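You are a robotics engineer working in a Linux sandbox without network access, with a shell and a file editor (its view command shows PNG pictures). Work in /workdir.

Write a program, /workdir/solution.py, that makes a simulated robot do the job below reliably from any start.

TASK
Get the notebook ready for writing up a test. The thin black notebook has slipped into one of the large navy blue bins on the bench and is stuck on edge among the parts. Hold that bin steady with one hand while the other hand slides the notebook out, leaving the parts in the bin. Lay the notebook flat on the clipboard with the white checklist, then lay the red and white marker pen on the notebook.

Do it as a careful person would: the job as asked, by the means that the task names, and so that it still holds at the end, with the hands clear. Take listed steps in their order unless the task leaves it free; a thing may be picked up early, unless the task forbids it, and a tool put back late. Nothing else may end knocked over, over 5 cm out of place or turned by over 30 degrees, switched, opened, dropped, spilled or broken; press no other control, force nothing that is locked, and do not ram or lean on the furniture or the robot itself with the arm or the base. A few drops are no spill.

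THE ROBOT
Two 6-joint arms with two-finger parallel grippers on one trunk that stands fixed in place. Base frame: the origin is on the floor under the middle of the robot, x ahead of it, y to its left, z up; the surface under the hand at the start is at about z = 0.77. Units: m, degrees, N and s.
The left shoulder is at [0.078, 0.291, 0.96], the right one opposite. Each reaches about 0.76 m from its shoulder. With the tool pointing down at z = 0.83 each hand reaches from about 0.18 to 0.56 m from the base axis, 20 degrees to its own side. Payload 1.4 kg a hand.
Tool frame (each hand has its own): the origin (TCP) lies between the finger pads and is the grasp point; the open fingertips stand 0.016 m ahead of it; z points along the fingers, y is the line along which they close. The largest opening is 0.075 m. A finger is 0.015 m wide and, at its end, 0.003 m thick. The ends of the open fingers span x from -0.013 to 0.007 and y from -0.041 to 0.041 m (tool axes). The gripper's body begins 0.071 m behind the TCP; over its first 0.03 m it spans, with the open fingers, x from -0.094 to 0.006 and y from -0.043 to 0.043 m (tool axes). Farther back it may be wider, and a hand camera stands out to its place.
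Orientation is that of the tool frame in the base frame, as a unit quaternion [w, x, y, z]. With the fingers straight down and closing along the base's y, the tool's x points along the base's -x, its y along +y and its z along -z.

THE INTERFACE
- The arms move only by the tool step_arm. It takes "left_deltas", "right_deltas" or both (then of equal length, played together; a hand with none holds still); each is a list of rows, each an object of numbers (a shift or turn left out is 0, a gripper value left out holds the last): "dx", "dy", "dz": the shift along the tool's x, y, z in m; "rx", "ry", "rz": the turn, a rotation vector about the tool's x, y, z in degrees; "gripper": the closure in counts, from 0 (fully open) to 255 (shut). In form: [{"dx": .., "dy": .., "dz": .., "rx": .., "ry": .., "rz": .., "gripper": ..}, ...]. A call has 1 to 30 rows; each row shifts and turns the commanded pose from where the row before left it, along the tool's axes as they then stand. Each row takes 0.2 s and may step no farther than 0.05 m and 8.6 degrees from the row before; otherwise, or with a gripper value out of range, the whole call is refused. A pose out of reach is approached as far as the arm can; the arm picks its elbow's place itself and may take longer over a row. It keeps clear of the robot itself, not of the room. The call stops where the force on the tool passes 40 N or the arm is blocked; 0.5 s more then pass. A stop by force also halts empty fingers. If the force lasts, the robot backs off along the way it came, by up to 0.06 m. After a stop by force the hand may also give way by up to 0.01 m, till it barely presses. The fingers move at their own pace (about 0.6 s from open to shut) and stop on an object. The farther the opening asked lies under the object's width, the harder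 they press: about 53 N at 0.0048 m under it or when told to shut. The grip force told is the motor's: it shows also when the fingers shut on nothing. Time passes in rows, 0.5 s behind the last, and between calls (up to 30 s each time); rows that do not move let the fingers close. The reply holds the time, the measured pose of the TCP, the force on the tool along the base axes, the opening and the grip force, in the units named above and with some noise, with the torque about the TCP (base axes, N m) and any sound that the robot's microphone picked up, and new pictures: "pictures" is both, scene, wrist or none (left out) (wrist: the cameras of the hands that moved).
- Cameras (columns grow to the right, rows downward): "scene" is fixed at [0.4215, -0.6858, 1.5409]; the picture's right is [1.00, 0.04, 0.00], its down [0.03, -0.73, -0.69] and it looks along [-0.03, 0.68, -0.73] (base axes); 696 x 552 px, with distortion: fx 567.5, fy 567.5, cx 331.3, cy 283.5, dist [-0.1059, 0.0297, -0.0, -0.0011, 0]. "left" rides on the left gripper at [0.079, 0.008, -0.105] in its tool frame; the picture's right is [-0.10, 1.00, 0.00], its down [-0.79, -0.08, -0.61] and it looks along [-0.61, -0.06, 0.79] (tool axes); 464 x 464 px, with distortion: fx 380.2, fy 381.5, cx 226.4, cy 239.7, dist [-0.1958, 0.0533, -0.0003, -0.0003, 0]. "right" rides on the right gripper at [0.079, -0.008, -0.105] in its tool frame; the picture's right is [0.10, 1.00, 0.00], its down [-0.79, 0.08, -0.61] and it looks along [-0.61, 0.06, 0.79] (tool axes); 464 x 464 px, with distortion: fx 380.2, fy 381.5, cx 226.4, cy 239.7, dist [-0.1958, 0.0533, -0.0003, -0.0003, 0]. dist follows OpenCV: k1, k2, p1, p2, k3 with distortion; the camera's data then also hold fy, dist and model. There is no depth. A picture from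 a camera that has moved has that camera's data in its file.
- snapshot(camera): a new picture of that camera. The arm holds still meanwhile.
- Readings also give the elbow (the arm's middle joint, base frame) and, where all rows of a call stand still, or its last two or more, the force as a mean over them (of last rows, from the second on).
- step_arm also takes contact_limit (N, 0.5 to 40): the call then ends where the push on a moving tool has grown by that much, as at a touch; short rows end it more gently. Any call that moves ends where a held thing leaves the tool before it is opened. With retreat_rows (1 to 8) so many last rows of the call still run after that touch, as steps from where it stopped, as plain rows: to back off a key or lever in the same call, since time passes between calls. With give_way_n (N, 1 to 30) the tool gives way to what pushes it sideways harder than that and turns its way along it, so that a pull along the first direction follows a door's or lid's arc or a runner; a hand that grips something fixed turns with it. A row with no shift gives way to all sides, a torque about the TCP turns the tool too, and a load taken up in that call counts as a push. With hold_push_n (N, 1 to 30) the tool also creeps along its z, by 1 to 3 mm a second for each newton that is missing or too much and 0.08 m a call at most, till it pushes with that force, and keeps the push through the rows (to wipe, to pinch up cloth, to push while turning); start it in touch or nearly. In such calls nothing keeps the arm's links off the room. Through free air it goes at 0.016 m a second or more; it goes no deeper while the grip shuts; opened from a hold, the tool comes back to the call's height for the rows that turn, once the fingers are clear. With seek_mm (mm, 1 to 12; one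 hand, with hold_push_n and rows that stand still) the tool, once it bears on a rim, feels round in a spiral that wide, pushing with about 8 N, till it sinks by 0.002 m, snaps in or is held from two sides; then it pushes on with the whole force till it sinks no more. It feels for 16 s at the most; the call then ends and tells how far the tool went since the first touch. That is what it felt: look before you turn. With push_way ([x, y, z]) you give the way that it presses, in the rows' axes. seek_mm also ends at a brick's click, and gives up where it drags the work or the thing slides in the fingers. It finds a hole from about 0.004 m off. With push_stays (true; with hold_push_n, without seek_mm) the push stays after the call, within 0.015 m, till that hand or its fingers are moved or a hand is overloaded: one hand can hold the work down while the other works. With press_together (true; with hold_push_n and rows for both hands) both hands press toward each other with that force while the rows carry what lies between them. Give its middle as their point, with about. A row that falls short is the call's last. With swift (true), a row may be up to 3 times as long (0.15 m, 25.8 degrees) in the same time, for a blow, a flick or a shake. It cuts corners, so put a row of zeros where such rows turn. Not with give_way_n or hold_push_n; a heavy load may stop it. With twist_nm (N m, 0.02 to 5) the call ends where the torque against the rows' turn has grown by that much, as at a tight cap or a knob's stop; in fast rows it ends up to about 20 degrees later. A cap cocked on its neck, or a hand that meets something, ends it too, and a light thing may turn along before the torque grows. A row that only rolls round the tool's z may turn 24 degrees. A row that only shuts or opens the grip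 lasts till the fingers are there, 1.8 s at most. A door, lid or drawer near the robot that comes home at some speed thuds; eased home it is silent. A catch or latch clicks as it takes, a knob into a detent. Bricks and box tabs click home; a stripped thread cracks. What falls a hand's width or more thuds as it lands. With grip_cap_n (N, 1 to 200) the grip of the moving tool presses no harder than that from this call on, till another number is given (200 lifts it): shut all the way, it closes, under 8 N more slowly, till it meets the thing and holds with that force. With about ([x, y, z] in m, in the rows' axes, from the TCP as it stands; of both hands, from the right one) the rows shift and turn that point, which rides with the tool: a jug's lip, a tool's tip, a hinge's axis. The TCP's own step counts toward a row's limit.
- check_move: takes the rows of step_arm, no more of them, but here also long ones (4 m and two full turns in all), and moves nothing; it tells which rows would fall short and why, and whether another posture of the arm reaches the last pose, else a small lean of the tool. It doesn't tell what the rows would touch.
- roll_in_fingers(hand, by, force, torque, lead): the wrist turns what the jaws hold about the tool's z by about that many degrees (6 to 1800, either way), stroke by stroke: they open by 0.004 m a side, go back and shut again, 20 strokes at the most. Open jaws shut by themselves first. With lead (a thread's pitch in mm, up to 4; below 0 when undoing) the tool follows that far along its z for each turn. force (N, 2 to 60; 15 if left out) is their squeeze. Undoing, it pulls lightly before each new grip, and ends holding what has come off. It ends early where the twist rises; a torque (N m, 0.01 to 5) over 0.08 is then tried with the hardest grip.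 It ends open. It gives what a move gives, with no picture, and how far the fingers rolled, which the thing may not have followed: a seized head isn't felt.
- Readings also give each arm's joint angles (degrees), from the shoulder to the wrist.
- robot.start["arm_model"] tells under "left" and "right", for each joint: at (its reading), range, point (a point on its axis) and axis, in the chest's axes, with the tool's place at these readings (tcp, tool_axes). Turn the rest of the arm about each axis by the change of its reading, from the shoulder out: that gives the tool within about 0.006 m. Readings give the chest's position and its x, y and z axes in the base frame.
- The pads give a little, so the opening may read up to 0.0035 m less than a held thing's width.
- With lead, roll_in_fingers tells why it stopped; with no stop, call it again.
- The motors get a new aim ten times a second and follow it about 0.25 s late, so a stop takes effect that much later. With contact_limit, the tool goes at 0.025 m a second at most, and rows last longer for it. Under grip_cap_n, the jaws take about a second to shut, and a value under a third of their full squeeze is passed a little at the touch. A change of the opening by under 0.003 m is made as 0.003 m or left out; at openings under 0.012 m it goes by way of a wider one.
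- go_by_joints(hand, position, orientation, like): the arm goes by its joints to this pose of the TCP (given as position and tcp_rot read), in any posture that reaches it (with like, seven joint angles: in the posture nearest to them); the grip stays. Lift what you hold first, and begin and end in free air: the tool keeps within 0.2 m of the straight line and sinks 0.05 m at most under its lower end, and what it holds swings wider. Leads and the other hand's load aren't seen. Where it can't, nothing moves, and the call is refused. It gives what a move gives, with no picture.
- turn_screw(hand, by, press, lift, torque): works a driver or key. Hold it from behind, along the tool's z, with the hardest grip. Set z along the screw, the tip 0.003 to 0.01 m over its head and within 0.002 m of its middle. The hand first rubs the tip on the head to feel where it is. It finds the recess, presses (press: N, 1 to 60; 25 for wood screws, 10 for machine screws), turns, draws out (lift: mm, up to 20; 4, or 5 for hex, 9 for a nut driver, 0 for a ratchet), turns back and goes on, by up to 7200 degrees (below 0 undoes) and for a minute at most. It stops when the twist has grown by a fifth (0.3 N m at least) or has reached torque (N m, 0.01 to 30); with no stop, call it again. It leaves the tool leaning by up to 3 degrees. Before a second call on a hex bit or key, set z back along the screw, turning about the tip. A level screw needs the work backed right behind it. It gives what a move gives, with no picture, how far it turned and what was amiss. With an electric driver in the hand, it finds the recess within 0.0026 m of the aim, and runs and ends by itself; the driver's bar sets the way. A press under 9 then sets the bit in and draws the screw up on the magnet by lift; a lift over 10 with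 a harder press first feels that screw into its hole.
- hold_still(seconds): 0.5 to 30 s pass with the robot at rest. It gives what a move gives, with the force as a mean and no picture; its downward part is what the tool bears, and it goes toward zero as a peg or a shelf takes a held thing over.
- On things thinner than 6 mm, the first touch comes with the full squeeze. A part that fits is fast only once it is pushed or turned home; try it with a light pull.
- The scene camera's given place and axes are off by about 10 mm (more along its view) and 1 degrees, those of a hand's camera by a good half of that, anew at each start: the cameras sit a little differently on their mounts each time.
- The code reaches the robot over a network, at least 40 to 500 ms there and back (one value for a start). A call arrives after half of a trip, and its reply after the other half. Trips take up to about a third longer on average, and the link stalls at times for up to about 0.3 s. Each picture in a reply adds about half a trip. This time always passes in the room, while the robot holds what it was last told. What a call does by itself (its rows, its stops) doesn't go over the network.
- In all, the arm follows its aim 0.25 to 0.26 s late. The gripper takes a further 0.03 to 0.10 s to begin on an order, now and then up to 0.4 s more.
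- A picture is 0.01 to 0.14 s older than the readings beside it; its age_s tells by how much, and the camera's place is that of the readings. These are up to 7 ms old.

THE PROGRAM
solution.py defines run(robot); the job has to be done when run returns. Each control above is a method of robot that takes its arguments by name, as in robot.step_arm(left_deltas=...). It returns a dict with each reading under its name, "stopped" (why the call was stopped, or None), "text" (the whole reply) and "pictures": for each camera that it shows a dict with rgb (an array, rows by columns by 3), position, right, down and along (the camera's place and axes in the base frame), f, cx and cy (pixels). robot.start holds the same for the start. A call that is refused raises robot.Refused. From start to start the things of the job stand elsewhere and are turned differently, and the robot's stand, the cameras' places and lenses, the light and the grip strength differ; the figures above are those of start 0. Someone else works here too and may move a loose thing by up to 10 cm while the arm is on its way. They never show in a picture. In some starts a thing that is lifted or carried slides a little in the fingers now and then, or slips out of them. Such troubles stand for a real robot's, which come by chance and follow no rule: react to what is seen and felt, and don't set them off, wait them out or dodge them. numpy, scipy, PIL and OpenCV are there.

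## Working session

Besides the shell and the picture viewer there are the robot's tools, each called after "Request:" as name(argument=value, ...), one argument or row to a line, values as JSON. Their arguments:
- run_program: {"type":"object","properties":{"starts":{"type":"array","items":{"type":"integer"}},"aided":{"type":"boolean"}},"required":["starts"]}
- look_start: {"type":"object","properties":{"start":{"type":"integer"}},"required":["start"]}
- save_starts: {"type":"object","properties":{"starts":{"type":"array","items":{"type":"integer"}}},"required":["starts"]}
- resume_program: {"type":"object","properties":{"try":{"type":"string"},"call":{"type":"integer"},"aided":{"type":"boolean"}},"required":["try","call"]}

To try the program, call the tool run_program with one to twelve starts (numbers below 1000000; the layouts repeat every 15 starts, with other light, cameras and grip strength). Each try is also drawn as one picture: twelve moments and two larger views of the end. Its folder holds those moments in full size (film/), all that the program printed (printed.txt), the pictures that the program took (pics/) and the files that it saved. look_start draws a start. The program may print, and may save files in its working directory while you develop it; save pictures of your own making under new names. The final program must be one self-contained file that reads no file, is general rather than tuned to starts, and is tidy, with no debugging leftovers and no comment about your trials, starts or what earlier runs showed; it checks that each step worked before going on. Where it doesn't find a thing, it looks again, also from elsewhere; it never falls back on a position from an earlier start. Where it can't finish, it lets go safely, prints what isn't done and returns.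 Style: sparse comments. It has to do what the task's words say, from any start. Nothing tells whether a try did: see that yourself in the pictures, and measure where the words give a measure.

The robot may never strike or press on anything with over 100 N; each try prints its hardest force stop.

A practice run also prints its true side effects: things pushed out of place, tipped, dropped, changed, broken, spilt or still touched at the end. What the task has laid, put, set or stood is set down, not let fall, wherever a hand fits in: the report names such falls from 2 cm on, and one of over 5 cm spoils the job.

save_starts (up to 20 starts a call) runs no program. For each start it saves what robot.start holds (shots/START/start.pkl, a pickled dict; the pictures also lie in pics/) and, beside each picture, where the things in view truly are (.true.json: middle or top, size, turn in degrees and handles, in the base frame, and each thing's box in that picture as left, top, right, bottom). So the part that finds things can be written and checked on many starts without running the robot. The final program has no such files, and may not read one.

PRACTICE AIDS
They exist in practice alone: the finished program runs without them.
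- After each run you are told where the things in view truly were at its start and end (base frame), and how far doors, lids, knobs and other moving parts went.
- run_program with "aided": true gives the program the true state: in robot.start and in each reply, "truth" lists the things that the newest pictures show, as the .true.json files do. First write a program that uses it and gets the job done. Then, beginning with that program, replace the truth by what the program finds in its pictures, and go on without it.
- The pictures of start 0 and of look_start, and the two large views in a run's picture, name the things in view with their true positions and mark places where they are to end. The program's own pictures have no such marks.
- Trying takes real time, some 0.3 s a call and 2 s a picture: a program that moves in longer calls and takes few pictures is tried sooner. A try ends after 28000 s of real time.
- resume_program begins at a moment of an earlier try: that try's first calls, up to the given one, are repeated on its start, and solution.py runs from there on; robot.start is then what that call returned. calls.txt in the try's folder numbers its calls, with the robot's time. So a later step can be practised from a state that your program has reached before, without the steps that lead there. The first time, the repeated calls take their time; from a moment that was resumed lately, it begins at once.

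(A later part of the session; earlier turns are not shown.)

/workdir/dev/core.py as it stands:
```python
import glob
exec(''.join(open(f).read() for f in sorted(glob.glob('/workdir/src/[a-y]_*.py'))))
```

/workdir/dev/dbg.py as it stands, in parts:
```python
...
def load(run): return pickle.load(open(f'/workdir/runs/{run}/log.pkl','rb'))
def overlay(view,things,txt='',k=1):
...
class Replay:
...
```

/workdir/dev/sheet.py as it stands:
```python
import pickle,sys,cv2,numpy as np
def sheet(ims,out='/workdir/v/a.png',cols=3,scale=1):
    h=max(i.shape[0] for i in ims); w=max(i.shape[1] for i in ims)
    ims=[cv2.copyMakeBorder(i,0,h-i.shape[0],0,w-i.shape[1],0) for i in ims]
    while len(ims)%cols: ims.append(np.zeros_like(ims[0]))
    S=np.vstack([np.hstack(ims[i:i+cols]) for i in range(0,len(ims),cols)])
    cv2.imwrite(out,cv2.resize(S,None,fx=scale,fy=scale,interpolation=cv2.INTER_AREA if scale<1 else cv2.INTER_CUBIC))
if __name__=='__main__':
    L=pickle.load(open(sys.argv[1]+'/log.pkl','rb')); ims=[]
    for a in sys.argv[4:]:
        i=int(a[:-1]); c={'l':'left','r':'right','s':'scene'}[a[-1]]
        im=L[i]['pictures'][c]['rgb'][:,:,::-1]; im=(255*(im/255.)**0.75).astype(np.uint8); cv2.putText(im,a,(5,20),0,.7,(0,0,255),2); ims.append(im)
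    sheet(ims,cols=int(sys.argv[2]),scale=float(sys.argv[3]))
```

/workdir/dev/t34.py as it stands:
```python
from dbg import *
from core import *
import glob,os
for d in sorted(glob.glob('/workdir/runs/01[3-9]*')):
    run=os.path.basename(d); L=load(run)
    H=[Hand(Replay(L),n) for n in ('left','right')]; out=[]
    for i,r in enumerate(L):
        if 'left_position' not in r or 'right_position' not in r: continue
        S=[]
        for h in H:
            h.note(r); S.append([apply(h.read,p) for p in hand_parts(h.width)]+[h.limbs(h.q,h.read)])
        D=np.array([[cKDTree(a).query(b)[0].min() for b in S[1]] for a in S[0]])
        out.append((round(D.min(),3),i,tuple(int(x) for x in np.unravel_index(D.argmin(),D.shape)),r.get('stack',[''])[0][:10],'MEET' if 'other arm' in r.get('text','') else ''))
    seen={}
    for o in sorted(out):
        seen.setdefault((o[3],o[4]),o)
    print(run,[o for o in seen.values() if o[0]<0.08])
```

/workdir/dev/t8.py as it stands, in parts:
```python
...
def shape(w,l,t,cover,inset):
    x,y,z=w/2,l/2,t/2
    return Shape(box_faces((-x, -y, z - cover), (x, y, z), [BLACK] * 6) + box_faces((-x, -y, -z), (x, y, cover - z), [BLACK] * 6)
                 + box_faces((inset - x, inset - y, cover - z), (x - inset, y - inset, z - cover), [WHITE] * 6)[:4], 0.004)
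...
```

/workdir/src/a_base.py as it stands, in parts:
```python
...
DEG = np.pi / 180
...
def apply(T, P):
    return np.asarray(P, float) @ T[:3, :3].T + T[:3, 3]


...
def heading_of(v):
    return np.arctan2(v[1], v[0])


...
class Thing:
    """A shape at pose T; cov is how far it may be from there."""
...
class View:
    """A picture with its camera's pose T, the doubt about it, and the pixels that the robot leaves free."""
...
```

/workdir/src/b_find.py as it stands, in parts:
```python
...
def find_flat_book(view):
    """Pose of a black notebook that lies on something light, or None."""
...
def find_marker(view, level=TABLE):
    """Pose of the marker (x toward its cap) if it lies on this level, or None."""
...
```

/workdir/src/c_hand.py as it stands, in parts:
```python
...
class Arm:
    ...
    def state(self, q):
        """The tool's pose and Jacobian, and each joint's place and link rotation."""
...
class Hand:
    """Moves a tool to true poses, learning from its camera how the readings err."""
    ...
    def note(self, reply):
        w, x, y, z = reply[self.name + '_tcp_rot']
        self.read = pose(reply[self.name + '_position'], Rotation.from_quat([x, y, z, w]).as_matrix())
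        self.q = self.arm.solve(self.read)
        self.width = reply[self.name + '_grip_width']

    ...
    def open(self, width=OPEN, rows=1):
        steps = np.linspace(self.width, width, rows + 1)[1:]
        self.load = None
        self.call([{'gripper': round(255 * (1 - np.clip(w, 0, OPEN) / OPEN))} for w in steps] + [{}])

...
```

Request:
run_program(
  starts=[15,17,19,21,22,23,24,25,26,27,29,33],
)

```text
start 15: the program ran to its end; ended at 379 s after 201 calls; force stops 0; side effects: none; picture: runs/015_start15/film.png
truly, at the start (base frame, m): large navy bin middle [0.714, 0.065, 0.82], turned -116.0 degrees; notebook middle [0.687, 0.088, 0.836], turned -98.0 degrees; clipboard middle [0.355, -0.168, 0.779], turned -26.0 degrees; marker pen middle [0.458, 0.092, 0.779], turned 16.0 degrees; small motor middle [0.502, -0.232, 0.811], turned -116.0 degrees; nylon bush middle [0.56, -0.111, 0.811], turned -116.0 degrees; small solenoid middle [0.433, -0.377, 0.811], turned -116.0 degrees; small solenoid middle [0.552, -0.255, 0.811], turned -116.0 degrees; small solenoid middle [0.595, -0.038, 0.811], turned -116.0 degrees; small motor middle [0.6, -0.155, 0.811], turned -116.0 degrees; large navy bin middle [0.553, -0.273, 0.82], turned -116.0 degrees; large navy bin middle [0.606, -0.16, 0.82], turned -116.0 degrees; nylon bush middle [0.489, -0.387, 0.811], turned -116.0 degrees; large navy bin middle [0.499, -0.386, 0.82], turned -116.0 degrees; nylon bush middle [0.598, -0.287, 0.811], turned -116.0 degrees; nylon bush middle [0.645, -0.062, 0.811], turned -116.0 degrees
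truly, at the end (base frame, m): large navy bin middle [0.714, 0.064, 0.82], turned -116.0 degrees; notebook middle [0.346, -0.174, 0.78], turned -59.0 degrees; clipboard middle [0.355, -0.168, 0.779], turned -26.0 degrees; marker pen middle [0.345, -0.176, 0.796], turned 33.0 degrees; wooden strip middle [0.23, -0.48, 0.775], turned -115.0 degrees; small solenoid middle [0.433, -0.377, 0.811], turned -116.0 degrees; nylon bush middle [0.489, -0.387, 0.811], turned -116.0 degrees; large navy bin middle [0.499, -0.386, 0.82], turned -116.0 degrees; small motor middle [0.537, -0.415, 0.811], turned -116.0 degrees; small motor middle [0.502, -0.232, 0.811], turned -116.0 degrees; small solenoid middle [0.552, -0.255, 0.811], turned -116.0 degrees; large navy bin middle [0.553, -0.273, 0.82], turned -116.0 degrees; small sky blue bin middle [0.634, -0.496, 1.074], turned -116.0 degrees; nylon bush middle [0.598, -0.287, 0.811], turned -116.0 degrees
truly, parts that move: top workshop drawer slides from 0 (shut) to 400 (open) mm: 0 at the start, 0 to 0 on the way, 0 at the end
# 112 lay_book/slide/follow ['right hand out of reach, approached as far as the arm can: row 3 (row 3: the arm would mee']
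Trouble: the right arm was stopped: out of reach
# 114 clear/withdraw/slide/follow ['right hand out of reach, approached as far as the arm can: row 4 (row 4: the arm would mee']
Trouble: the right arm was stopped: out of reach
Done.
calls 202 time 379.0

start 17: the program ran to its end; ended at 358 s after 238 calls; force stops 0; side effects: none; picture: runs/015_start17/film.png
truly, at the start (base frame, m): large navy bin middle [0.714, 0.065, 0.82], turned -116.0 degrees; notebook middle [0.687, 0.088, 0.836], turned -98.0 degrees; clipboard middle [0.355, -0.168, 0.779], turned -26.0 degrees; marker pen middle [0.463, 0.13, 0.779], turned -36.0 degrees; small motor middle [0.502, -0.233, 0.811], turned -116.0 degrees; nylon bush middle [0.56, -0.111, 0.811], turned -116.0 degrees; small solenoid middle [0.595, -0.038, 0.811], turned -116.0 degrees; small solenoid middle [0.552, -0.255, 0.811], turned -116.0 degrees; small motor middle [0.6, -0.155, 0.811], turned -116.0 degrees; small solenoid middle [0.433, -0.377, 0.811], turned -116.0 degrees; large navy bin middle [0.552, -0.273, 0.82], turned -116.0 degrees; large navy bin middle [0.606, -0.161, 0.82], turned -116.0 degrees; nylon bush middle [0.645, -0.062, 0.811], turned -116.0 degrees; nylon bush middle [0.489, -0.387, 0.811], turned -116.0 degrees
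truly, at the end (base frame, m): large navy bin middle [0.714, 0.064, 0.82], turned -115.0 degrees; notebook middle [0.346, -0.173, 0.78], turned -60.0 degrees; clipboard middle [0.355, -0.168, 0.779], turned -26.0 degrees; marker pen middle [0.463, 0.13, 0.779], turned -36.0 degrees; wooden strip middle [0.23, -0.48, 0.775], turned -116.0 degrees; small solenoid middle [0.433, -0.377, 0.811], turned -116.0 degrees; nylon bush middle [0.489, -0.387, 0.811], turned -116.0 degrees; large navy bin middle [0.498, -0.386, 0.82], turned -116.0 degrees; small motor middle [0.537, -0.415, 0.811], turned -116.0 degrees; small motor middle [0.502, -0.233, 0.811], turned -116.0 degrees; small solenoid middle [0.552, -0.255, 0.811], turned -116.0 degrees; large navy bin middle [0.552, -0.273, 0.82], turned -116.0 degrees; small sky blue bin middle [0.634, -0.496, 1.074], turned -116.0 degrees; nylon bush middle [0.598, -0.287, 0.811], turned -116.0 degrees
truly, parts that move: top workshop drawer slides from 0 (shut) to 400 (open) mm: 0 at the start, 0 to 0 on the way, 0 at the end
# 143 take_marker/scan/peer/travel/follow ['right hand out of reach, approached as far as the arm can: row 4 (row 4: the arm would mee']
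Trouble: the right arm was stopped: out of reach
# 166 take_marker/scan/peer/travel/follow ['right hand out of reach, approached as far as the arm can: row 4 (row 4: the arm would mee']
Trouble: the right arm was stopped: out of reach
# 189 take_marker/scan/peer/travel/follow ['right hand out of reach, approached as far as the arm can: row 4 (row 4: the arm would mee']
Trouble: the right arm was stopped: out of reach
# 212 take_marker/scan/peer/travel/follow ['right hand out of reach, approached as far as the arm can: row 4 (row 4: the arm would mee']
Trouble: the right arm was stopped: out of reach
# 235 take_marker/scan/peer/travel/follow ['right hand out of reach, approached as far as the arm can: row 4 (row 4: the arm would mee']
Trouble: the right arm was stopped: out of reach
Not done: lay the marker on the notebook
calls 239 time 358.2

start 19: the program ran to its end; ended at 254 s after 160 calls; force stops 0; side effects: none; picture: runs/015_start19/film.png
truly, at the start (base frame, m): large navy bin middle [0.714, 0.065, 0.82], turned -116.0 degrees; notebook middle [0.687, 0.088, 0.836], turned -98.0 degrees; clipboard middle [0.355, -0.168, 0.779], turned -26.0 degrees; marker pen middle [0.424, 0.115, 0.779], turned 20.0 degrees; small motor middle [0.502, -0.232, 0.811], turned -116.0 degrees; nylon bush middle [0.56, -0.111, 0.811], turned -116.0 degrees; small solenoid middle [0.433, -0.377, 0.811], turned -116.0 degrees; small solenoid middle [0.552, -0.255, 0.811], turned -116.0 degrees; small solenoid middle [0.595, -0.038, 0.811], turned -116.0 degrees; small motor middle [0.6, -0.155, 0.811], turned -116.0 degrees; large navy bin middle [0.553, -0.273, 0.82], turned -116.0 degrees; large navy bin middle [0.606, -0.16, 0.82], turned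 -116.0 degrees; nylon bush middle [0.489, -0.387, 0.811], turned -116.0 degrees; small motor middle [0.654, 0.084, 0.811], turned -116.0 degrees; nylon bush middle [0.645, -0.062, 0.811], turned -116.0 degrees; large navy bin middle [0.499, -0.386, 0.82], turned -116.0 degrees
truly, at the end (base frame, m): large navy bin middle [0.715, 0.065, 0.82], turned -116.0 degrees; notebook middle [0.341, -0.162, 0.78], turned -51.0 degrees; clipboard middle [0.355, -0.168, 0.779], turned -25.0 degrees; marker pen middle [0.338, -0.175, 0.796], turned 40.0 degrees; wooden strip middle [0.23, -0.48, 0.775], turned -115.0 degrees; small solenoid middle [0.433, -0.377, 0.811], turned -116.0 degrees; nylon bush middle [0.489, -0.387, 0.811], turned -116.0 degrees; large navy bin middle [0.499, -0.386, 0.82], turned -116.0 degrees; small motor middle [0.537, -0.415, 0.811], turned -116.0 degrees; small motor middle [0.502, -0.232, 0.811], turned -116.0 degrees; small solenoid middle [0.552, -0.255, 0.811], turned -116.0 degrees; large navy bin middle [0.553, -0.273, 0.82], turned -116.0 degrees; small sky blue bin middle [0.634, -0.496, 1.074], turned -116.0 degrees; nylon bush middle [0.598, -0.287, 0.811], turned -116.0 degrees
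truly, parts that move: top workshop drawer slides from 0 (shut) to 400 (open) mm: 0 at the start, 0 to 0 on the way, 0 at the end
Done.
calls 161 time 253.8

start 21: the program ran to its end; ended at 337 s after 233 calls; force stops 0; side effects: none; picture: runs/015_start21/film.png
truly, at the start (base frame, m): large navy bin middle [0.714, 0.065, 0.82], turned -116.0 degrees; notebook middle [0.687, 0.088, 0.836], turned -98.0 degrees; clipboard middle [0.355, -0.168, 0.779], turned -26.0 degrees; marker pen middle [0.485, 0.184, 0.779], turned 90.0 degrees; small motor middle [0.502, -0.233, 0.811], turned -116.0 degrees; nylon bush middle [0.56, -0.111, 0.811], turned -116.0 degrees; small solenoid middle [0.595, -0.038, 0.811], turned -116.0 degrees; small solenoid middle [0.552, -0.255, 0.811], turned -116.0 degrees; small solenoid middle [0.433, -0.377, 0.811], turned -116.0 degrees; small motor middle [0.6, -0.155, 0.811], turned -116.0 degrees; small motor middle [0.654, 0.084, 0.811], turned -116.0 degrees; large navy bin middle [0.552, -0.273, 0.82], turned -116.0 degrees; large navy bin middle [0.606, -0.161, 0.82], turned -116.0 degrees; nylon bush middle [0.645, -0.062, 0.811], turned -116.0 degrees; wide sky blue bin middle [0.657, 0.281, 0.805], turned -116.0 degrees
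truly, at the end (base frame, m): large navy bin middle [0.715, 0.065, 0.82], turned -115.0 degrees; notebook middle [0.351, -0.17, 0.78], turned -59.0 degrees; clipboard middle [0.355, -0.168, 0.779], turned -26.0 degrees; marker pen middle [0.485, 0.184, 0.779], turned 90.0 degrees; wooden strip middle [0.23, -0.48, 0.775], turned -116.0 degrees; small solenoid middle [0.433, -0.377, 0.811], turned -116.0 degrees; nylon bush middle [0.489, -0.387, 0.811], turned -116.0 degrees; large navy bin middle [0.498, -0.386, 0.82], turned -116.0 degrees; small motor middle [0.537, -0.415, 0.811], turned -116.0 degrees; small motor middle [0.502, -0.233, 0.811], turned -116.0 degrees; small solenoid middle [0.552, -0.255, 0.811], turned -116.0 degrees; large navy bin middle [0.552, -0.273, 0.82], turned -116.0 degrees; small sky blue bin middle [0.634, -0.496, 1.074], turned -116.0 degrees; nylon bush middle [0.598, -0.287, 0.811], turned -116.0 degrees
truly, parts that move: top workshop drawer slides from 0 (shut) to 400 (open) mm: 0 at the start, 0 to 0 on the way, 0 at the end
# 138 take_marker/scan/peer/travel/follow ['right hand out of reach, approached as far as the arm can: row 5 (row 5: the arm would mee']
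Trouble: the right arm was stopped: out of reach
# 161 take_marker/scan/peer/travel/follow ['right hand out of reach, approached as far as the arm can: row 4 (row 4: the arm would mee']
Trouble: the right arm was stopped: out of reach
# 184 take_marker/scan/peer/travel/follow ['right hand out of reach, approached as far as the arm can: row 4 (row 4: the arm would mee']
Trouble: the right arm was stopped: out of reach
# 207 take_marker/scan/peer/travel/follow ['right hand out of reach, approached as far as the arm can: row 4 (row 4: the arm would mee']
Trouble: the right arm was stopped: out of reach
# 230 take_marker/scan/peer/travel/follow ['right hand out of reach, approached as far as the arm can: row 4 (row 4: the arm would mee']
Trouble: the right arm was stopped: out of reach
Not done: lay the marker on the notebook
calls 234 time 336.8

start 22: the program ran to its end; ended at 280 s after 170 calls; force stops 0; side effects: none; picture: runs/015_start22/film.png
truly, at the start (base frame, m): large navy bin middle [0.714, 0.065, 0.82], turned -116.0 degrees; notebook middle [0.687, 0.088, 0.836], turned -98.0 degrees; clipboard middle [0.355, -0.168, 0.779], turned -26.0 degrees; marker pen middle [0.463, 0.183, 0.779], turned -108.0 degrees; small motor middle [0.502, -0.233, 0.811], turned -116.0 degrees; nylon bush middle [0.56, -0.111, 0.811], turned -116.0 degrees; small solenoid middle [0.595, -0.038, 0.811], turned -116.0 degrees; small solenoid middle [0.552, -0.255, 0.811], turned -116.0 degrees; small motor middle [0.6, -0.155, 0.811], turned -116.0 degrees; small solenoid middle [0.433, -0.377, 0.811], turned -116.0 degrees; large navy bin middle [0.552, -0.273, 0.82], turned -116.0 degrees; large navy bin middle [0.606, -0.161, 0.82],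 turned -116.0 degrees; small motor middle [0.654, 0.084, 0.811], turned -116.0 degrees; nylon bush middle [0.645, -0.062, 0.811], turned -116.0 degrees; nylon bush middle [0.489, -0.387, 0.811], turned -116.0 degrees
truly, at the end (base frame, m): large navy bin middle [0.715, 0.065, 0.82], turned -115.0 degrees; notebook middle [0.335, -0.168, 0.78], turned -55.0 degrees; clipboard middle [0.355, -0.168, 0.779], turned -26.0 degrees; marker pen middle [0.329, -0.178, 0.796], turned -145.0 degrees; wooden strip middle [0.23, -0.48, 0.775], turned -116.0 degrees; small solenoid middle [0.433, -0.377, 0.811], turned -116.0 degrees; nylon bush middle [0.489, -0.387, 0.811], turned -116.0 degrees; large navy bin middle [0.498, -0.386, 0.82], turned -116.0 degrees; small motor middle [0.537, -0.415, 0.811], turned -116.0 degrees; small motor middle [0.502, -0.233, 0.811], turned -116.0 degrees; small solenoid middle [0.552, -0.255, 0.811], turned -116.0 degrees; large navy bin middle [0.552, -0.273, 0.82], turned -116.0 degrees; small sky blue bin middle [0.634, -0.496, 1.074], turned -116.0 degrees; nylon bush middle [0.598, -0.287, 0.811], turned -116.0 degrees
truly, parts that move: top workshop drawer slides from 0 (shut) to 400 (open) mm: 0 at the start, 0 to 0 on the way, 0 at the end
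Done.
calls 171 time 280.4

start 23: the program ran to its end; ended at 246 s after 153 calls; force stops 0; side effects: none; picture: runs/015_start23/film.png
truly, at the start (base frame, m): large navy bin middle [0.714, 0.065, 0.82], turned -116.0 degrees; notebook middle [0.687, 0.088, 0.836], turned -98.0 degrees; clipboard middle [0.355, -0.168, 0.779], turned -26.0 degrees; marker pen middle [0.403, 0.056, 0.779], turned 5.0 degrees; small motor middle [0.502, -0.233, 0.811], turned -116.0 degrees; nylon bush middle [0.56, -0.111, 0.811], turned -116.0 degrees; small solenoid middle [0.595, -0.038, 0.811], turned -116.0 degrees; small solenoid middle [0.552, -0.255, 0.811], turned -116.0 degrees; small solenoid middle [0.433, -0.377, 0.811], turned -116.0 degrees; small motor middle [0.6, -0.155, 0.811], turned -116.0 degrees; large navy bin middle [0.552, -0.273, 0.82], turned -116.0 degrees; large navy bin middle [0.606, -0.161, 0.82], turned -116.0 degrees; small motor middle [0.654, 0.084, 0.811], turned -116.0 degrees; nylon bush middle [0.489, -0.387, 0.811], turned -116.0 degrees; nylon bush middle [0.645, -0.062, 0.811], turned -116.0 degrees
truly, at the end (base frame, m): large navy bin middle [0.715, 0.065, 0.82], turned -116.0 degrees; notebook middle [0.351, -0.178, 0.78], turned -61.0 degrees; clipboard middle [0.355, -0.168, 0.779], turned -26.0 degrees; marker pen middle [0.353, -0.184, 0.796], turned 30.0 degrees; wooden strip middle [0.23, -0.48, 0.775], turned -116.0 degrees; small solenoid middle [0.433, -0.377, 0.811], turned -116.0 degrees; nylon bush middle [0.489, -0.387, 0.811], turned -116.0 degrees; large navy bin middle [0.498, -0.386, 0.82], turned -116.0 degrees; small motor middle [0.537, -0.415, 0.811], turned -116.0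 degrees; small motor middle [0.502, -0.233, 0.811], turned -116.0 degrees; small solenoid middle [0.552, -0.255, 0.811], turned -116.0 degrees; large navy bin middle [0.552, -0.273, 0.82], turned -116.0 degrees; small sky blue bin middle [0.634, -0.496, 1.074], turned -116.0 degrees; nylon bush middle [0.598, -0.287, 0.811], turned -116.0 degrees
truly, parts that move: top workshop drawer slides from 0 (shut) to 400 (open) mm: 0 at the start, 0 to 0 on the way, 0 at the end
Done.
calls 154 time 245.7

start 24: the program ran to its end; ended at 357 s after 183 calls; force stops 0; side effects: none; picture: runs/015_start24/film.png
truly, at the start (base frame, m): large navy bin middle [0.714, 0.065, 0.82], turned -116.0 degrees; notebook middle [0.687, 0.088, 0.836], turned -98.0 degrees; clipboard middle [0.355, -0.168, 0.779], turned -26.0 degrees; marker pen middle [0.512, 0.152, 0.779], turned -74.0 degrees; small motor middle [0.502, -0.233, 0.811], turned -116.0 degrees; nylon bush middle [0.56, -0.111, 0.811], turned -116.0 degrees; small solenoid middle [0.433, -0.377, 0.811], turned -116.0 degrees; small solenoid middle [0.552, -0.255, 0.811], turned -116.0 degrees; small motor middle [0.6, -0.155, 0.811], turned -116.0 degrees; large navy bin middle [0.552, -0.273, 0.82], turned -116.0 degrees; small solenoid middle [0.595, -0.038, 0.811], turned -116.0 degrees; nylon bush middle [0.489, -0.387, 0.811], turned -116.0 degrees; large navy bin middle [0.606, -0.161, 0.82], turned -116.0 degrees; small motor middle [0.654, 0.084, 0.811], turned -116.0 degrees; large navy bin middle [0.498, -0.386, 0.82], turned -116.0 degrees; nylon bush middle [0.598, -0.287, 0.811], turned -116.0 degrees
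truly, at the end (base frame, m): large navy bin middle [0.715, 0.064, 0.82], turned -115.0 degrees; notebook middle [0.346, -0.169, 0.78], turned -76.0 degrees; clipboard middle [0.355, -0.168, 0.779], turned -26.0 degrees; marker pen middle [0.351, -0.164, 0.796], turned -166.0 degrees; wooden strip middle [0.23, -0.48, 0.775], turned -116.0 degrees; small solenoid middle [0.433, -0.377, 0.811], turned -116.0 degrees
truly, parts that move: top workshop drawer slides from 0 (shut) to 400 (open) mm: 0 at the start, 0 to 0 on the way, 0 at the end
# 149 lay_marker/view_board/scan/peer/travel/follow ['right hand out of reach, approached as far as the arm can: row 7 (row 7: the arm would mee']
Trouble: the right arm was stopped: out of reach
# 160 lay_marker/view_board/scan/peer/travel/follow ['right hand out of reach, approached as far as the arm can: row 8 (row 8: the arm would mee']
Trouble: the right arm was stopped: out of reach
# 164 clear/park/travel/follow ['right hand out of reach, approached as far as the arm can: row 1 (row 1: joint 4 at its en']
Trouble: the right arm was stopped: out of reach
# 165 lay_marker/park/travel/follow ['right hand out of reach, approached as far as the arm can: row 1 (row 1: joint 4 at its en']
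Trouble: the right arm was stopped: out of reach
# 167 clear/park/travel/follow ['right hand out of reach, approached as far as the arm can: row 1 (row 1: joint 4 at its en']
Trouble: the right arm was stopped: out of reach
# 168 lay_marker/park/travel/follow ['right hand out of reach, approached as far as the arm can: row 1 (row 1: joint 4 at its en']
Trouble: the right arm was stopped: out of reach
# 170 clear/park/travel/follow ['right hand out of reach, approached as far as the arm can: row 1 (row 1: joint 4 at its en']
Trouble: the right arm was stopped: out of reach
# 171 lay_marker/park/travel/follow ['right hand out of reach, approached as far as the arm can: row 1 (row 1: joint 4 at its en']
Trouble: the right arm was stopped: out of reach
# 182 clear/park/travel/follow ['right hand out of reach, approached as far as the arm can: row 1 (row 1: joint 4 at its en']
Trouble: the right arm was stopped: out of reach
Not done: lay the marker on the notebook
calls 184 time 356.8

start 25: the program ran to its end; ended at 291 s after 159 calls; force stops 0; side effects: none; picture: runs/015_start25/film.png
truly, at the start (base frame, m): large navy bin middle [0.714, 0.065, 0.82], turned -116.0 degrees; notebook middle [0.687, 0.088, 0.836], turned -98.0 degrees; clipboard middle [0.355, -0.168, 0.779], turned -26.0 degrees; marker pen middle [0.497, 0.198, 0.779], turned -87.0 degrees; small motor middle [0.502, -0.233, 0.811], turned -116.0 degrees; nylon bush middle [0.56, -0.111, 0.811], turned -116.0 degrees; small solenoid middle [0.433, -0.377, 0.811], turned -116.0 degrees; small solenoid middle [0.552, -0.255, 0.811], turned -116.0 degrees; small solenoid middle [0.595, -0.038, 0.811], turned -116.0 degrees; small motor middle [0.6, -0.155, 0.811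], turned -116.0 degrees; large navy bin middle [0.552, -0.273, 0.82], turned -116.0 degrees; small motor middle [0.654, 0.084, 0.811], turned -116.0 degrees; large navy bin middle [0.606, -0.161, 0.82], turned -116.0 degrees; nylon bush middle [0.489, -0.387, 0.811], turned -116.0 degrees
truly, at the end (base frame, m): large navy bin middle [0.715, 0.065, 0.82], turned -116.0 degrees; notebook middle [0.345, -0.157, 0.78], turned -56.0 degrees; clipboard middle [0.355, -0.168, 0.779], turned -26.0 degrees; marker pen middle [0.355, -0.166, 0.796], turned -146.0 degrees; wooden strip middle [0.23, -0.48, 0.775], turned -116.0 degrees; small solenoid middle [0.433, -0.377, 0.811], turned -116.0 degrees; nylon bush middle [0.489, -0.387, 0.811], turned -116.0 degrees; large navy bin middle [0.498, -0.386, 0.82], turned -116.0 degrees; small motor middle [0.537, -0.415, 0.811], turned -116.0 degrees; small motor middle [0.502, -0.233, 0.811], turned -116.0 degrees; small sky blue bin middle [0.634, -0.496, 1.074], turned -116.0 degrees; large navy bin middle [0.552, -0.273, 0.82], turned -116.0 degrees; small solenoid middle [0.552, -0.255, 0.811], turned -116.0 degrees; nylon bush middle [0.598, -0.287, 0.811], turned -116.0 degrees
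truly, parts that move: top workshop drawer slides from 0 (shut) to 400 (open) mm: 0 at the start, 0 to 0 on the way, 0 at the end
Trouble: the notebook is out of reach
Trouble: the notebook is out of reach
Trouble: the notebook is out of reach
Trouble: the notebook is out of reach
Trouble: the notebook is out of reach
Not done: lay the marker on the notebook
calls 160 time 290.4

start 26: the program ran to its end; ended at 763 s after 329 calls; force stops 0; side effects: none; picture: runs/015_start26/film.png
truly, at the start (base frame, m): large navy bin middle [0.714, 0.065, 0.82], turned -116.0 degrees; notebook middle [0.687, 0.088, 0.836], turned -98.0 degrees; clipboard middle [0.355, -0.168, 0.779], turned -26.0 degrees; marker pen middle [0.436, 0.143, 0.779], turned 89.0 degrees; small motor middle [0.502, -0.233, 0.811], turned -116.0 degrees; nylon bush middle [0.56, -0.111, 0.811], turned -116.0 degrees; small solenoid middle [0.433, -0.377, 0.811], turned -116.0 degrees; small solenoid middle [0.552, -0.255, 0.811], turned -116.0 degrees; large navy bin middle [0.552, -0.273, 0.82], turned -116.0 degrees; small motor middle [0.6, -0.155, 0.811], turned -116.0 degrees; small solenoid middle [0.595, -0.038, 0.811], turned -116.0 degrees; nylon bush middle [0.489, -0.387, 0.811], turned -116.0 degrees; large navy bin middle [0.606, -0.161, 0.82], turned -116.0 degrees; large navy bin middle [0.498, -0.386, 0.82], turned -116.0 degrees; wooden strip middle [0.23, -0.48, 0.775], turned -116.0 degrees; nylon bush middle [0.598, -0.287, 0.811], turned -116.0 degrees
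truly, at the end (base frame, m): large navy bin middle [0.715, 0.064, 0.82], turned -115.0 degrees; notebook middle [0.35, -0.18, 0.78], turned -59.0 degrees; clipboard middle [0.355, -0.168, 0.779], turned -26.0 degrees; marker pen middle [0.436, 0.143, 0.779], turned 89.0 degrees; wooden strip middle [0.23, -0.48, 0.775], turned -116.0 degrees; small solenoid middle [0.433, -0.377, 0.811], turned -116.0 degrees; nylon bush middle [0.489, -0.387, 0.811], turned -116.0 degrees; large navy bin middle [0.498, -0.386, 0.82], turned -116.0 degrees; small motor middle [0.537, -0.415, 0.811], turned -116.0 degrees; small motor middle [0.502, -0.233, 0.811], turned -116.0 degrees; small solenoid middle [0.552, -0.255, 0.811], turned -116.0 degrees; large navy bin middle [0.552, -0.273, 0.82], turned -116.0 degrees; small sky blue bin middle [0.634, -0.496, 1.074], turned -116.0 degrees; nylon bush middle [0.598, -0.287, 0.811], turned -116.0 degrees
truly, parts that move: top workshop drawer slides from 0 (shut) to 400 (open) mm: 0 at the start, 0 to 0 on the way, 0 at the end
Trouble: the marker keeps moving
Trouble: the marker keeps moving
Trouble: the marker keeps moving
Trouble: the marker keeps moving
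Trouble: the marker keeps moving
Not done: lay the marker on the notebook
calls 330 time 762.8

start 27: the program ran to its end; ended at 271 s after 160 calls; force stops 0; side effects: none; picture: runs/015_start27/film.png
truly, at the start (base frame, m): large navy bin middle [0.714, 0.065, 0.82], turned -116.0 degrees; notebook middle [0.687, 0.088, 0.836], turned -98.0 degrees; clipboard middle [0.355, -0.168, 0.779], turned -26.0 degrees; marker pen middle [0.516, 0.08, 0.779], turned 6.0 degrees; small motor middle [0.502, -0.232, 0.811], turned -116.0 degrees; nylon bush middle [0.56, -0.111, 0.811], turned -116.0 degrees; small solenoid middle [0.433, -0.377, 0.811], turned -116.0 degrees; small solenoid middle [0.552, -0.255, 0.811], turned -116.0 degrees; small solenoid middle [0.595, -0.038, 0.811], turned -116.0 degrees; small motor middle [0.6, -0.155, 0.811], turned -116.0 degrees; large navy bin middle [0.553, -0.273, 0.82], turned -116.0 degrees; nylon bush middle [0.489, -0.387, 0.811], turned -116.0 degrees; large navy bin middle [0.606, -0.16, 0.82], turned -116.0 degrees
truly, at the end (base frame, m): large navy bin middle [0.715, 0.065, 0.82], turned -116.0 degrees; notebook middle [0.351, -0.174, 0.78], turned -60.0 degrees; clipboard middle [0.355, -0.168, 0.779], turned -26.0 degrees; marker pen middle [0.348, -0.176, 0.796], turned -151.0 degrees; wooden strip middle [0.23, -0.48, 0.775], turned -115.0 degrees; small solenoid middle [0.433, -0.377, 0.811], turned -116.0 degrees; nylon bush middle [0.489, -0.387, 0.811], turned -116.0 degrees; large navy bin middle [0.499, -0.386, 0.82], turned -116.0 degrees; small motor middle [0.537, -0.415, 0.811], turned -116.0 degrees; small motor middle [0.502, -0.232, 0.811], turned -116.0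 degrees; small sky blue bin middle [0.634, -0.496, 1.074], turned -116.0 degrees; small solenoid middle [0.552, -0.255, 0.811], turned -116.0 degrees; large navy bin middle [0.553, -0.273, 0.82], turned -116.0 degrees; nylon bush middle [0.598, -0.287, 0.811], turned -116.0 degrees
truly, parts that move: top workshop drawer slides from 0 (shut) to 400 (open) mm: 0 at the start, 0 to 0 on the way, 0 at the end
Done.
calls 161 time 270.6

start 29: the program ran to its end; ended at 256 s after 150 calls; force stops 0; side effects: none; picture: runs/015_start29/film.png
truly, at the start (base frame, m): large navy bin middle [0.714, 0.065, 0.82], turned -116.0 degrees; notebook middle [0.687, 0.088, 0.836], turned -98.0 degrees; clipboard middle [0.355, -0.168, 0.779], turned -26.0 degrees; marker pen middle [0.442, 0.056, 0.779], turned -174.0 degrees; small motor middle [0.502, -0.233, 0.811], turned -116.0 degrees; nylon bush middle [0.56, -0.111, 0.811], turned -116.0 degrees; small solenoid middle [0.433, -0.377, 0.811], turned -116.0 degrees; small solenoid middle [0.552, -0.255, 0.811], turned -116.0 degrees; small solenoid middle [0.595, -0.038, 0.811], turned -116.0 degrees; small motor middle [0.6, -0.155, 0.811], turned -116.0 degrees; large navy bin middle [0.552, -0.273, 0.82], turned -116.0 degrees; large navy bin middle [0.606, -0.161, 0.82], turned -116.0 degrees; nylon bush middle [0.489, -0.387, 0.811], turned -116.0 degrees; nylon bush middle [0.645, -0.062, 0.811], turned -116.0 degrees
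truly, at the end (base frame, m): large navy bin middle [0.715, 0.064, 0.82], turned -116.0 degrees; notebook middle [0.35, -0.176, 0.78], turned -61.0 degrees; clipboard middle [0.355, -0.168, 0.779], turned -26.0 degrees; marker pen middle [0.341, -0.182, 0.796], turned -150.0 degrees; wooden strip middle [0.23, -0.48, 0.775], turned -116.0 degrees; small solenoid middle [0.433, -0.377, 0.811], turned -116.0 degrees; nylon bush middle [0.489, -0.387, 0.811], turned -116.0 degrees; large navy bin middle [0.498, -0.386, 0.82], turned -116.0 degrees; small motor middle [0.537, -0.415, 0.811], turned -116.0 degrees; small motor middle [0.502, -0.233, 0.811], turned -116.0 degrees; small solenoid middle [0.552, -0.255, 0.811], turned -116.0 degrees; large navy bin middle [0.552, -0.273, 0.82], turned -116.0 degrees; small sky blue bin middle [0.634, -0.496, 1.074], turned -116.0 degrees; nylon bush middle [0.598, -0.287, 0.811], turned -116.0 degrees
truly, parts that move: top workshop drawer slides from 0 (shut) to 400 (open) mm: 0 at the start, 0 to 0 on the way, 0 at the end
Done.
calls 151 time 255.9

start 33: the program ran to its end; ended at 337 s after 153 calls; force stops 0; side effects: none; picture: runs/015_start33/film.png
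truly, at the start (base frame, m): large navy bin middle [0.714, 0.065, 0.82], turned -116.0 degrees; notebook middle [0.687, 0.088, 0.836], turned -98.0 degrees; clipboard middle [0.355, -0.168, 0.779], turned -26.0 degrees; marker pen middle [0.464, 0.191, 0.779], turned 29.0 degrees; small motor middle [0.502, -0.233, 0.811], turned -116.0 degrees; nylon bush middle [0.56, -0.111, 0.811], turned -116.0 degrees; small solenoid middle [0.595, -0.038, 0.811], turned -116.0 degrees; small solenoid middle [0.552, -0.255, 0.811], turned -116.0 degrees; small motor middle [0.6, -0.155, 0.811], turned -116.0 degrees; small solenoid middle [0.433, -0.377, 0.811], turned -116.0 degrees; large navy bin middle [0.552, -0.273, 0.82], turned -116.0 degrees; large navy bin middle [0.606, -0.161, 0.82], turned -116.0 degrees; small motor middle [0.654, 0.084, 0.811], turned -116.0 degrees; nylon bush middle [0.645, -0.062, 0.811], turned -116.0 degrees; nylon bush middle [0.489, -0.387, 0.811], turned -116.0 degrees; nylon bush middle [0.598, -0.287, 0.811], turned -116.0 degrees
truly, at the end (base frame, m): large navy bin middle [0.715, 0.065, 0.82], turned -116.0 degrees; notebook middle [0.355, -0.175, 0.78], turned -70.0 degrees; clipboard middle [0.355, -0.168, 0.779], turned -26.0 degrees; marker pen middle [0.361, -0.176, 0.797], turned -159.0 degrees; wooden strip middle [0.23, -0.48, 0.775], turned -116.0 degrees; small solenoid middle [0.433, -0.377, 0.811], turned -116.0 degrees; nylon bush middle [0.489, -0.387, 0.811], turned -116.0 degrees; large navy bin middle [0.498, -0.386, 0.82], turned -116.0 degrees; small motor middle [0.537, -0.415, 0.811], turned -116.0 degrees; small motor middle [0.502, -0.233, 0.811], turned -116.0 degrees; small solenoid middle [0.552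, -0.255, 0.811], turned -116.0 degrees; large navy bin middle [0.552, -0.273, 0.82], turned -116.0 degrees; nylon bush middle [0.598, -0.287, 0.811], turned -116.0 degrees
truly, parts that move: top workshop drawer slides from 0 (shut) to 400 (open) mm: 0 at the start, 0 to 0 on the way, 0 at the end
Trouble: the notebook is out of reach
Trouble: the notebook is out of reach
Trouble: the notebook is out of reach
Trouble: the notebook is out of reach
Trouble: the notebook is out of reach
Not done: lay the marker on the notebook
calls 154 time 336.5
```

```bash
cd /workdir/dev && python3 - <<'E'
import pickle,re
for run,ii in (('015_start15',(112,114)),('015_start17',(143,)),('015_start24',(149,160,164))):
    L=pickle.load(open(f'/workdir/runs/{run}/log.pkl','rb'))
    for i in ii: print(run,i,[l[55:] for l in L[i]['text'].split('\n') if 'out of reach' in l],L[i]['right_position'],L[i]['right_joint angles'])
for run in ('015_start17','015_start24','015_start25','015_start26','015_start33'):
    K=pickle.load(open(f'/workdir/runs/{run}/looks.pkl','rb'))
    print(run,[f"{k['i']}{k['hand'][0]}{'' if k['sure'] else 'X'} {k['stack'][0][:6]}/{k['stack'][1][:4]}" for k in K if k['stack'][0] not in('map_bins','search_bins','take_out_book','lay_book')][2:14])
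E
python3 t34.py | grep 015 | sed 's/np.float64//g' | cut -c1-250
```

```text
015_start15 112 ["an: row 3 (row 3: the arm would meet the robot's body; short by 0.006 m and 1.0 degrees)"] [0.3034, -0.2248, 0.8286] [-21.4, 30.0, 0.0, 143.2, 5.6, 16.6, -2.1]
015_start15 114 ["an: row 4 (row 4: the arm would meet the robot's body; short by 0.003 m and 0.0 degrees)"] [0.3019, -0.228, 0.8273] [-22.2, 30.9, 0.0, 141.9, 9.8, 16.7, -5.6]
015_start17 143 ["an: row 4 (row 4: the arm would meet the robot's body; short by 0.018 m and 0.0 degrees)"] [0.1512, -0.3689, 0.9423] [-34.4, -30.4, 0.0, 134.7, 71.1, 89.7, -7.9]
015_start24 149 ["an: row 7 (row 7: the arm would meet the robot's body; short by 0.005 m and 3.0 degrees)"] [0.1342, -0.2246, 0.9748] [43.6, -44.4, 0.0, 132.0, 80.3, 101.5, 57.8]
015_start24 160 ["an: row 8 (row 8: the arm would meet the robot's body; short by 0.009 m and 6.0 degrees)"] [0.1353, -0.2226, 0.974] [42.7, -44.3, 0.0, 132.2, 79.9, 100.9, 59.2]
015_start24 164 ['an: row 1 (row 1: joint 4 at its end (1 is at the shoulder); short by 0.016 m and 4.0 degrees)'] [0.1081, -0.255, 1.0843] [-6.8, -77.8, 0.0, 116.3, 87.1, 84.1, 49.2]
015_start17 ['120r view_b/peer', '123r view_b/scan', '126r view_b/peer', '130r take_m/scan', '133r take_m/scan', '136r take_m/scan', '139r take_m/scan', '142r take_m/scan', '149r view_b/peer', '153r take_m/scan', '156r take_m/scan', '159r take_m/scan']
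015_start24 ['117r view_b/peer', '122l take_m/scan', '125l take_m/scan', '128l take_m/look', '144lX lay_ma/look', '148r lay_ma/view', '155lX lay_ma/look', '159r lay_ma/view']
015_start25 ['32r view_b/peer', '122r view_b/peer', '127l take_m/scan', '130l take_m/look', '143l lay_ma/look']
015_start26 ['117r view_b/peer', '122l take_m/scan', '126rX take_m/look', '130l take_m/scan', '134rX take_m/look', '138l take_m/scan', '142rX take_m/look', '146l take_m/scan', '150rX take_m/look', '154l take_m/scan', '160r view_b/peer', '165l take_m/scan']
015_start33 ['112r view_b/peer', '117l take_m/scan', '120lX take_m/look', '137l lay_ma/look']
015_start15 [((0.017), 71, (2, 0), 'take_out_b', '')]
015_start17 [((0.023), 60, (2, 0), 'take_out_b', ''), ((0.054), 0, (5, 5), '', '')]
015_start19 [((0.014), 59, (2, 0), 'take_out_b', '')]
015_start21 [((0.01), 65, (2, 2), 'take_out_b', '')]
015_start22 [((0.014), 54, (2, 0), 'take_out_b', '')]
015_start23 [((0.012), 55, (2, 0), 'take_out_b', '')]
015_start24 [((0.003), 61, (2, 0), 'take_out_b', ''), ((0.038), 160, (3, 2), 'lay_marker', ''), ((0.038), 161, (3, 2), 'clear', '')]
015_start25 [((0.023), 69, (2, 2), 'take_out_b', '')]
015_start26 [((0.012), 54, (2, 0), 'take_out_b', '')]
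015_start27 [((0.009), 57, (2, 0), 'take_out_b', ''), ((0.058), 138, (2, 2), 'lay_marker', '')]
015_start29 [((0.013), 54, (2, 0), 'take_out_b', ''), ((0.071), 0, (5, 5), '', '')]
015_start33 [((0.002), 62, (2, 0), 'take_out_b', '')]
```

```bash
cd /workdir/dev && cat > mix.py <<'E'
"""mix.py cols scale run:idx,idx run:idx ..."""
from dbg import *
ims=[]
for a in sys.argv[3:]:
    run,idx=a.split(':'); L=load(run); K={k['i']:k for k in pickle.load(open(f'/workdir/runs/{run}/looks.pkl','rb'))}
    for i in map(int,idx.split(',')):
        if i in K:
            k=K[i]; v=M.View(L[i]['pictures'][k['hand']]); v.T=k['T']; v.free=k['free'].astype(np.float32)
            ims.append(overlay(v,[M.Thing(M.BOOK_SHAPE if b else M.BIN_SHAPE,T,None) for b,T in k['things']],f"{run[4:]} {i}{k['hand'][0]} {k['sure']}"))
        else:
            for c,p in L[i]['pictures'].items(): ims.append(cv2.resize(overlay(M.View(p),[],f'{run[4:]} {i}{c[0]}'),(464,464*p['rgb'].shape[0]//p['rgb'].shape[1])))
sheet(ims,cols=int(sys.argv[1]),scale=float(sys.argv[2]))
E
python3 mix.py 4 0.7 015_start17:120,127,130,133 015_start24:144,148 015_start26:122,126
```

```text
(no output)
```

View /workdir/v/a.png

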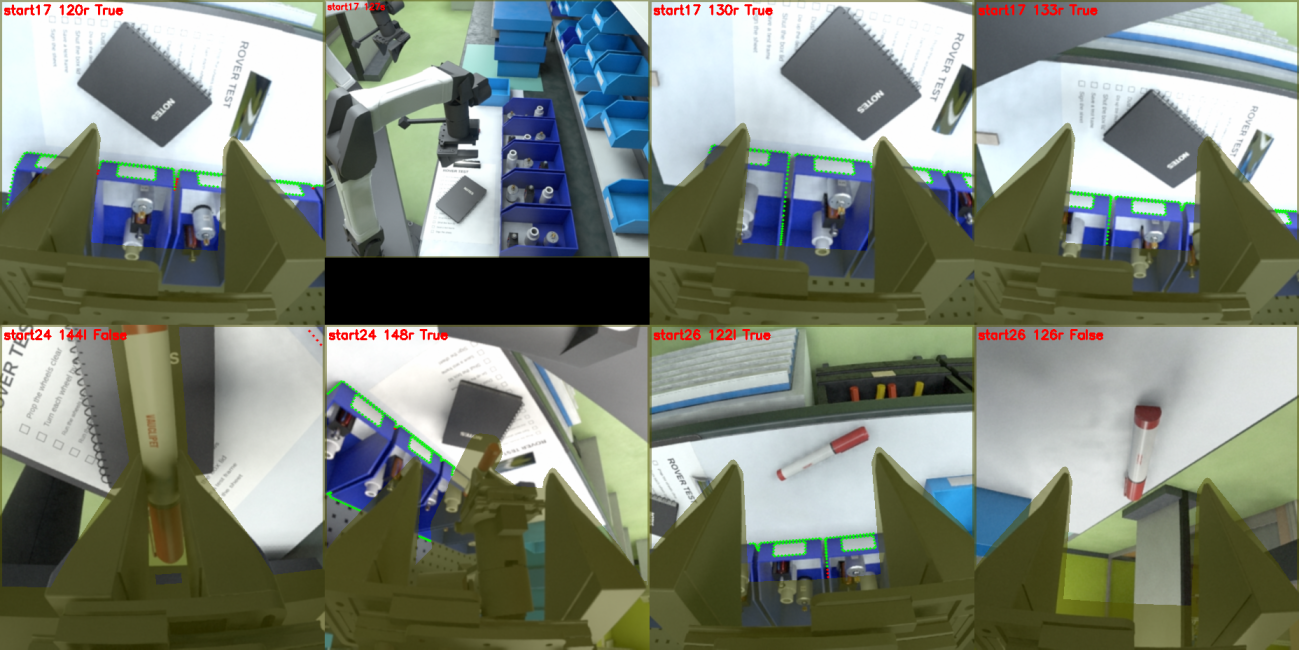

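```bash
cd /workdir/dev && python3 mix.py 4 0.7 015_start25:130,143 015_start33:120,137; python3 - <<'E'
from dbg import *
from core import *
def view(run,i):
    L=load(run); k={k['i']:k for k in pickle.load(open(f'/workdir/runs/{run}/looks.pkl','rb'))}[i]
    v=View(L[i]['pictures'][k['hand']]); v.T=k['T']; v.free=k['free'].astype(np.float32); print(run,i,k['d'],k['agree']); return v
for run,i in (('015_start25',143),('015_start33',137)):
    b=find_flat_book(view(run,i)); print(None if b is None else (b[:3,3],heading_of(b[:,0])/DEG))
print(find_marker(view('015_start26',126)))
E
```

```text
015_start25 143 [ 0.0022 -0.     -0.0001  0.0015 -0.0055  0.0027] (np.float64(1.0), 95)
(array([ 0.2853, -0.5231,  0.779 ]), np.float64(-25.017502117997676))
015_start33 137 [ 0.0036 -0.0002  0.0002 -0.0013 -0.0117  0.0128] (np.float64(0.9880952380952381), 84)
(array([ 0.2937, -0.52  ,  0.779 ]), np.float64(158.0364333140647))
015_start26 126 [ 0.0003  0.0006 -0.0002  0.0027  0.0001 -0.0001] (np.float64(0.0), 0)
None
```

View /workdir/v/a.png

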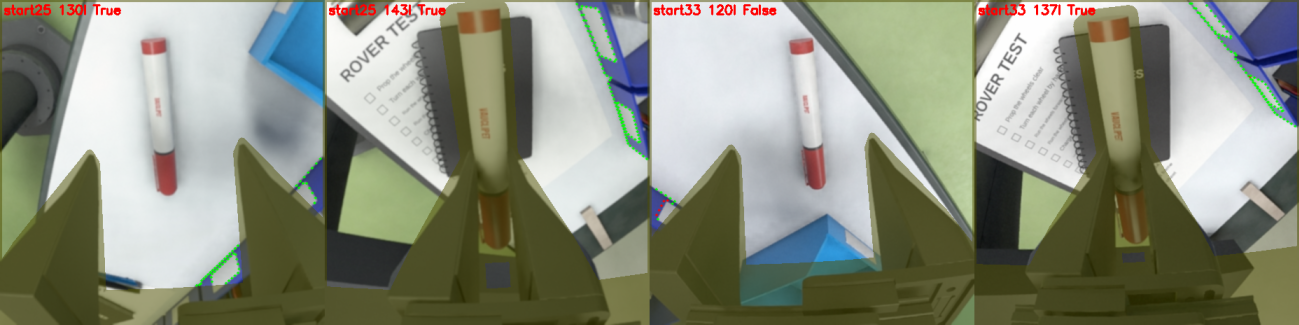

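```bash
cd /workdir/dev && cat > t35.py <<'E'
from dbg import *
from core import *
import glob,os
np.set_printoptions(precision=3)
rows=[]
for d in sorted(glob.glob('/workdir/runs/01[0-9]*')):
    run=os.path.basename(d); L=load(run)
    H=[Hand(Replay(L),n) for n in ('left','right')]
    for i,r in enumerate(L):
        for h in H:
            if h.name+'_deltas' not in r.get('kw',{}): continue
            h.note(r); P=h.arm.state(h.q)[2]; bad="robot's body" in r['text']
            rows.append((run,i,h.name,bad,P[3],P[4],apply(h.read,(0,0,-0.167)),apply(h.read,(0,0,-0.08)),h.read[:3,3],apply(h.read,(0.1,0,-0.12)),apply(h.read,(-0.09,0,-0.09))))
seen=set()
print('j4, j5, wrist, palm, tcp, cam, back')
for r in rows:
    if r[3] and (r[0],round(r[8][0],2)) not in seen: seen.add((r[0],round(r[8][0],2))); print('BAD',r[0][:11],r[1],*r[4:])
for k in range(4,11):
    ok=[r for r in rows if not r[3] and r[k][2]<0.95]; ok.sort(key=lambda r:r[k][0]); 
    for r in ok[:1]: print(k,'ok',r[0][:11],r[1],*r[4:])
E
python3 t35.py
```

```text
Traceback (most recent call last):
  File "/workdir/dev/t35.py", line 8, in <module>
    H=[Hand(Replay(L),n) for n in ('left','right')]
       ~~~~^^^^^^^^^^^^^
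  File "<string>", line 678, in __init__
  File "<string>", line 615, in __init__
KeyError: 'arm_model'
```

```bash
cd /workdir/dev && sed -i "s/    H=\[Hand/    if 'arm_model' not in L[0]: continue\n    H=[Hand/" t35.py && python3 t35.py
```

```text
j4, j5, wrist, palm, tcp, cam, back
BAD 013_start1 94 [ 0.185 -0.355  0.948] [ 0.257 -0.387  0.92 ] [ 0.196 -0.349  0.894] [ 0.248 -0.283  0.872] [ 0.296 -0.222  0.851] [ 0.146 -0.251  0.884] [ 0.312 -0.347  0.872]
BAD 013_start13 100 [ 0.202 -0.361  0.948] [ 0.271 -0.391  0.912] [ 0.206 -0.354  0.892] [ 0.253 -0.284  0.87 ] [ 0.297 -0.22   0.85 ] [ 0.15  -0.258  0.887] [ 0.321 -0.344  0.866]
BAD 015_start15 112 [ 0.284 -0.388  0.952] [ 0.322 -0.403  0.879] [ 0.244 -0.374  0.876] [ 0.275 -0.296  0.851] [ 0.303 -0.225  0.829] [ 0.167 -0.296  0.857] [ 0.355 -0.337  0.859]
BAD 015_start17 143 [ 0.174 -0.378  1.185] [ 0.212 -0.404  1.115] [ 0.14  -0.362  1.109] [ 0.146 -0.366  1.022] [ 0.151 -0.369  0.942] [ 0.054 -0.32   1.054] [ 0.225 -0.405  1.039]
BAD 015_start21 138 [ 0.182 -0.364  1.195] [ 0.219 -0.384  1.123] [ 0.145 -0.346  1.12 ] [ 0.147 -0.35   1.033] [ 0.149 -0.353  0.953] [ 0.056 -0.305  1.068] [ 0.228 -0.389  1.047]
BAD 015_start24 149 [ 0.116 -0.246  1.219] [ 0.155 -0.209  1.155] [ 0.087 -0.224  1.135] [ 0.111 -0.224  1.051] [ 0.134 -0.225  0.975] [ 0.008 -0.197  1.062] [ 0.192 -0.248  1.086]
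BAD 015_start24 160 [ 0.118 -0.247  1.218] [ 0.158 -0.21   1.154] [ 0.089 -0.223  1.134] [ 0.113 -0.223  1.051] [ 0.135 -0.223  0.974] [ 0.01  -0.192  1.063] [ 0.193 -0.25   1.084]
4 ok 013_start1 135 [ 0.184 -0.355  0.946] [ 0.257 -0.388  0.919] [ 0.196 -0.349  0.893] [ 0.248 -0.283  0.871] [ 0.296 -0.223  0.851] [ 0.146 -0.251  0.884] [ 0.312 -0.347  0.872]
5 ok 013_start1 139 [ 0.199 -0.442  0.978] [ 0.212 -0.455  0.897] [ 0.152 -0.399  0.907] [ 0.208 -0.336  0.887] [ 0.26  -0.278  0.867] [ 0.108 -0.298  0.897] [ 0.269 -0.403  0.888]
6 ok 013_start1 139 [ 0.199 -0.442  0.978] [ 0.212 -0.455  0.897] [ 0.152 -0.399  0.907] [ 0.208 -0.336  0.887] [ 0.26  -0.278  0.867] [ 0.108 -0.298  0.897] [ 0.269 -0.403  0.888]
7 ok 013_start1 139 [ 0.199 -0.442  0.978] [ 0.212 -0.455  0.897] [ 0.152 -0.399  0.907] [ 0.208 -0.336  0.887] [ 0.26  -0.278  0.867] [ 0.108 -0.298  0.897] [ 0.269 -0.403  0.888]
8 ok 015_start17 145 [ 0.174 -0.378  1.185] [ 0.212 -0.404  1.115] [ 0.14  -0.362  1.109] [ 0.146 -0.366  1.022] [ 0.151 -0.369  0.942] [ 0.054 -0.319  1.054] [ 0.225 -0.405  1.039]
9 ok 013_start1 139 [ 0.199 -0.442  0.978] [ 0.212 -0.455  0.897] [ 0.152 -0.399  0.907] [ 0.208 -0.336  0.887] [ 0.26  -0.278  0.867] [ 0.108 -0.298  0.897] [ 0.269 -0.403  0.888]
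10 ok 015_start33 149 [ 0.268 -0.12   1.083] [ 0.295 -0.175  1.027] [ 0.318 -0.124  1.018] [ 0.336 -0.148  0.936] [ 0.353 -0.169  0.861] [ 0.419 -0.097  0.982] [ 0.252 -0.181  0.938]
```

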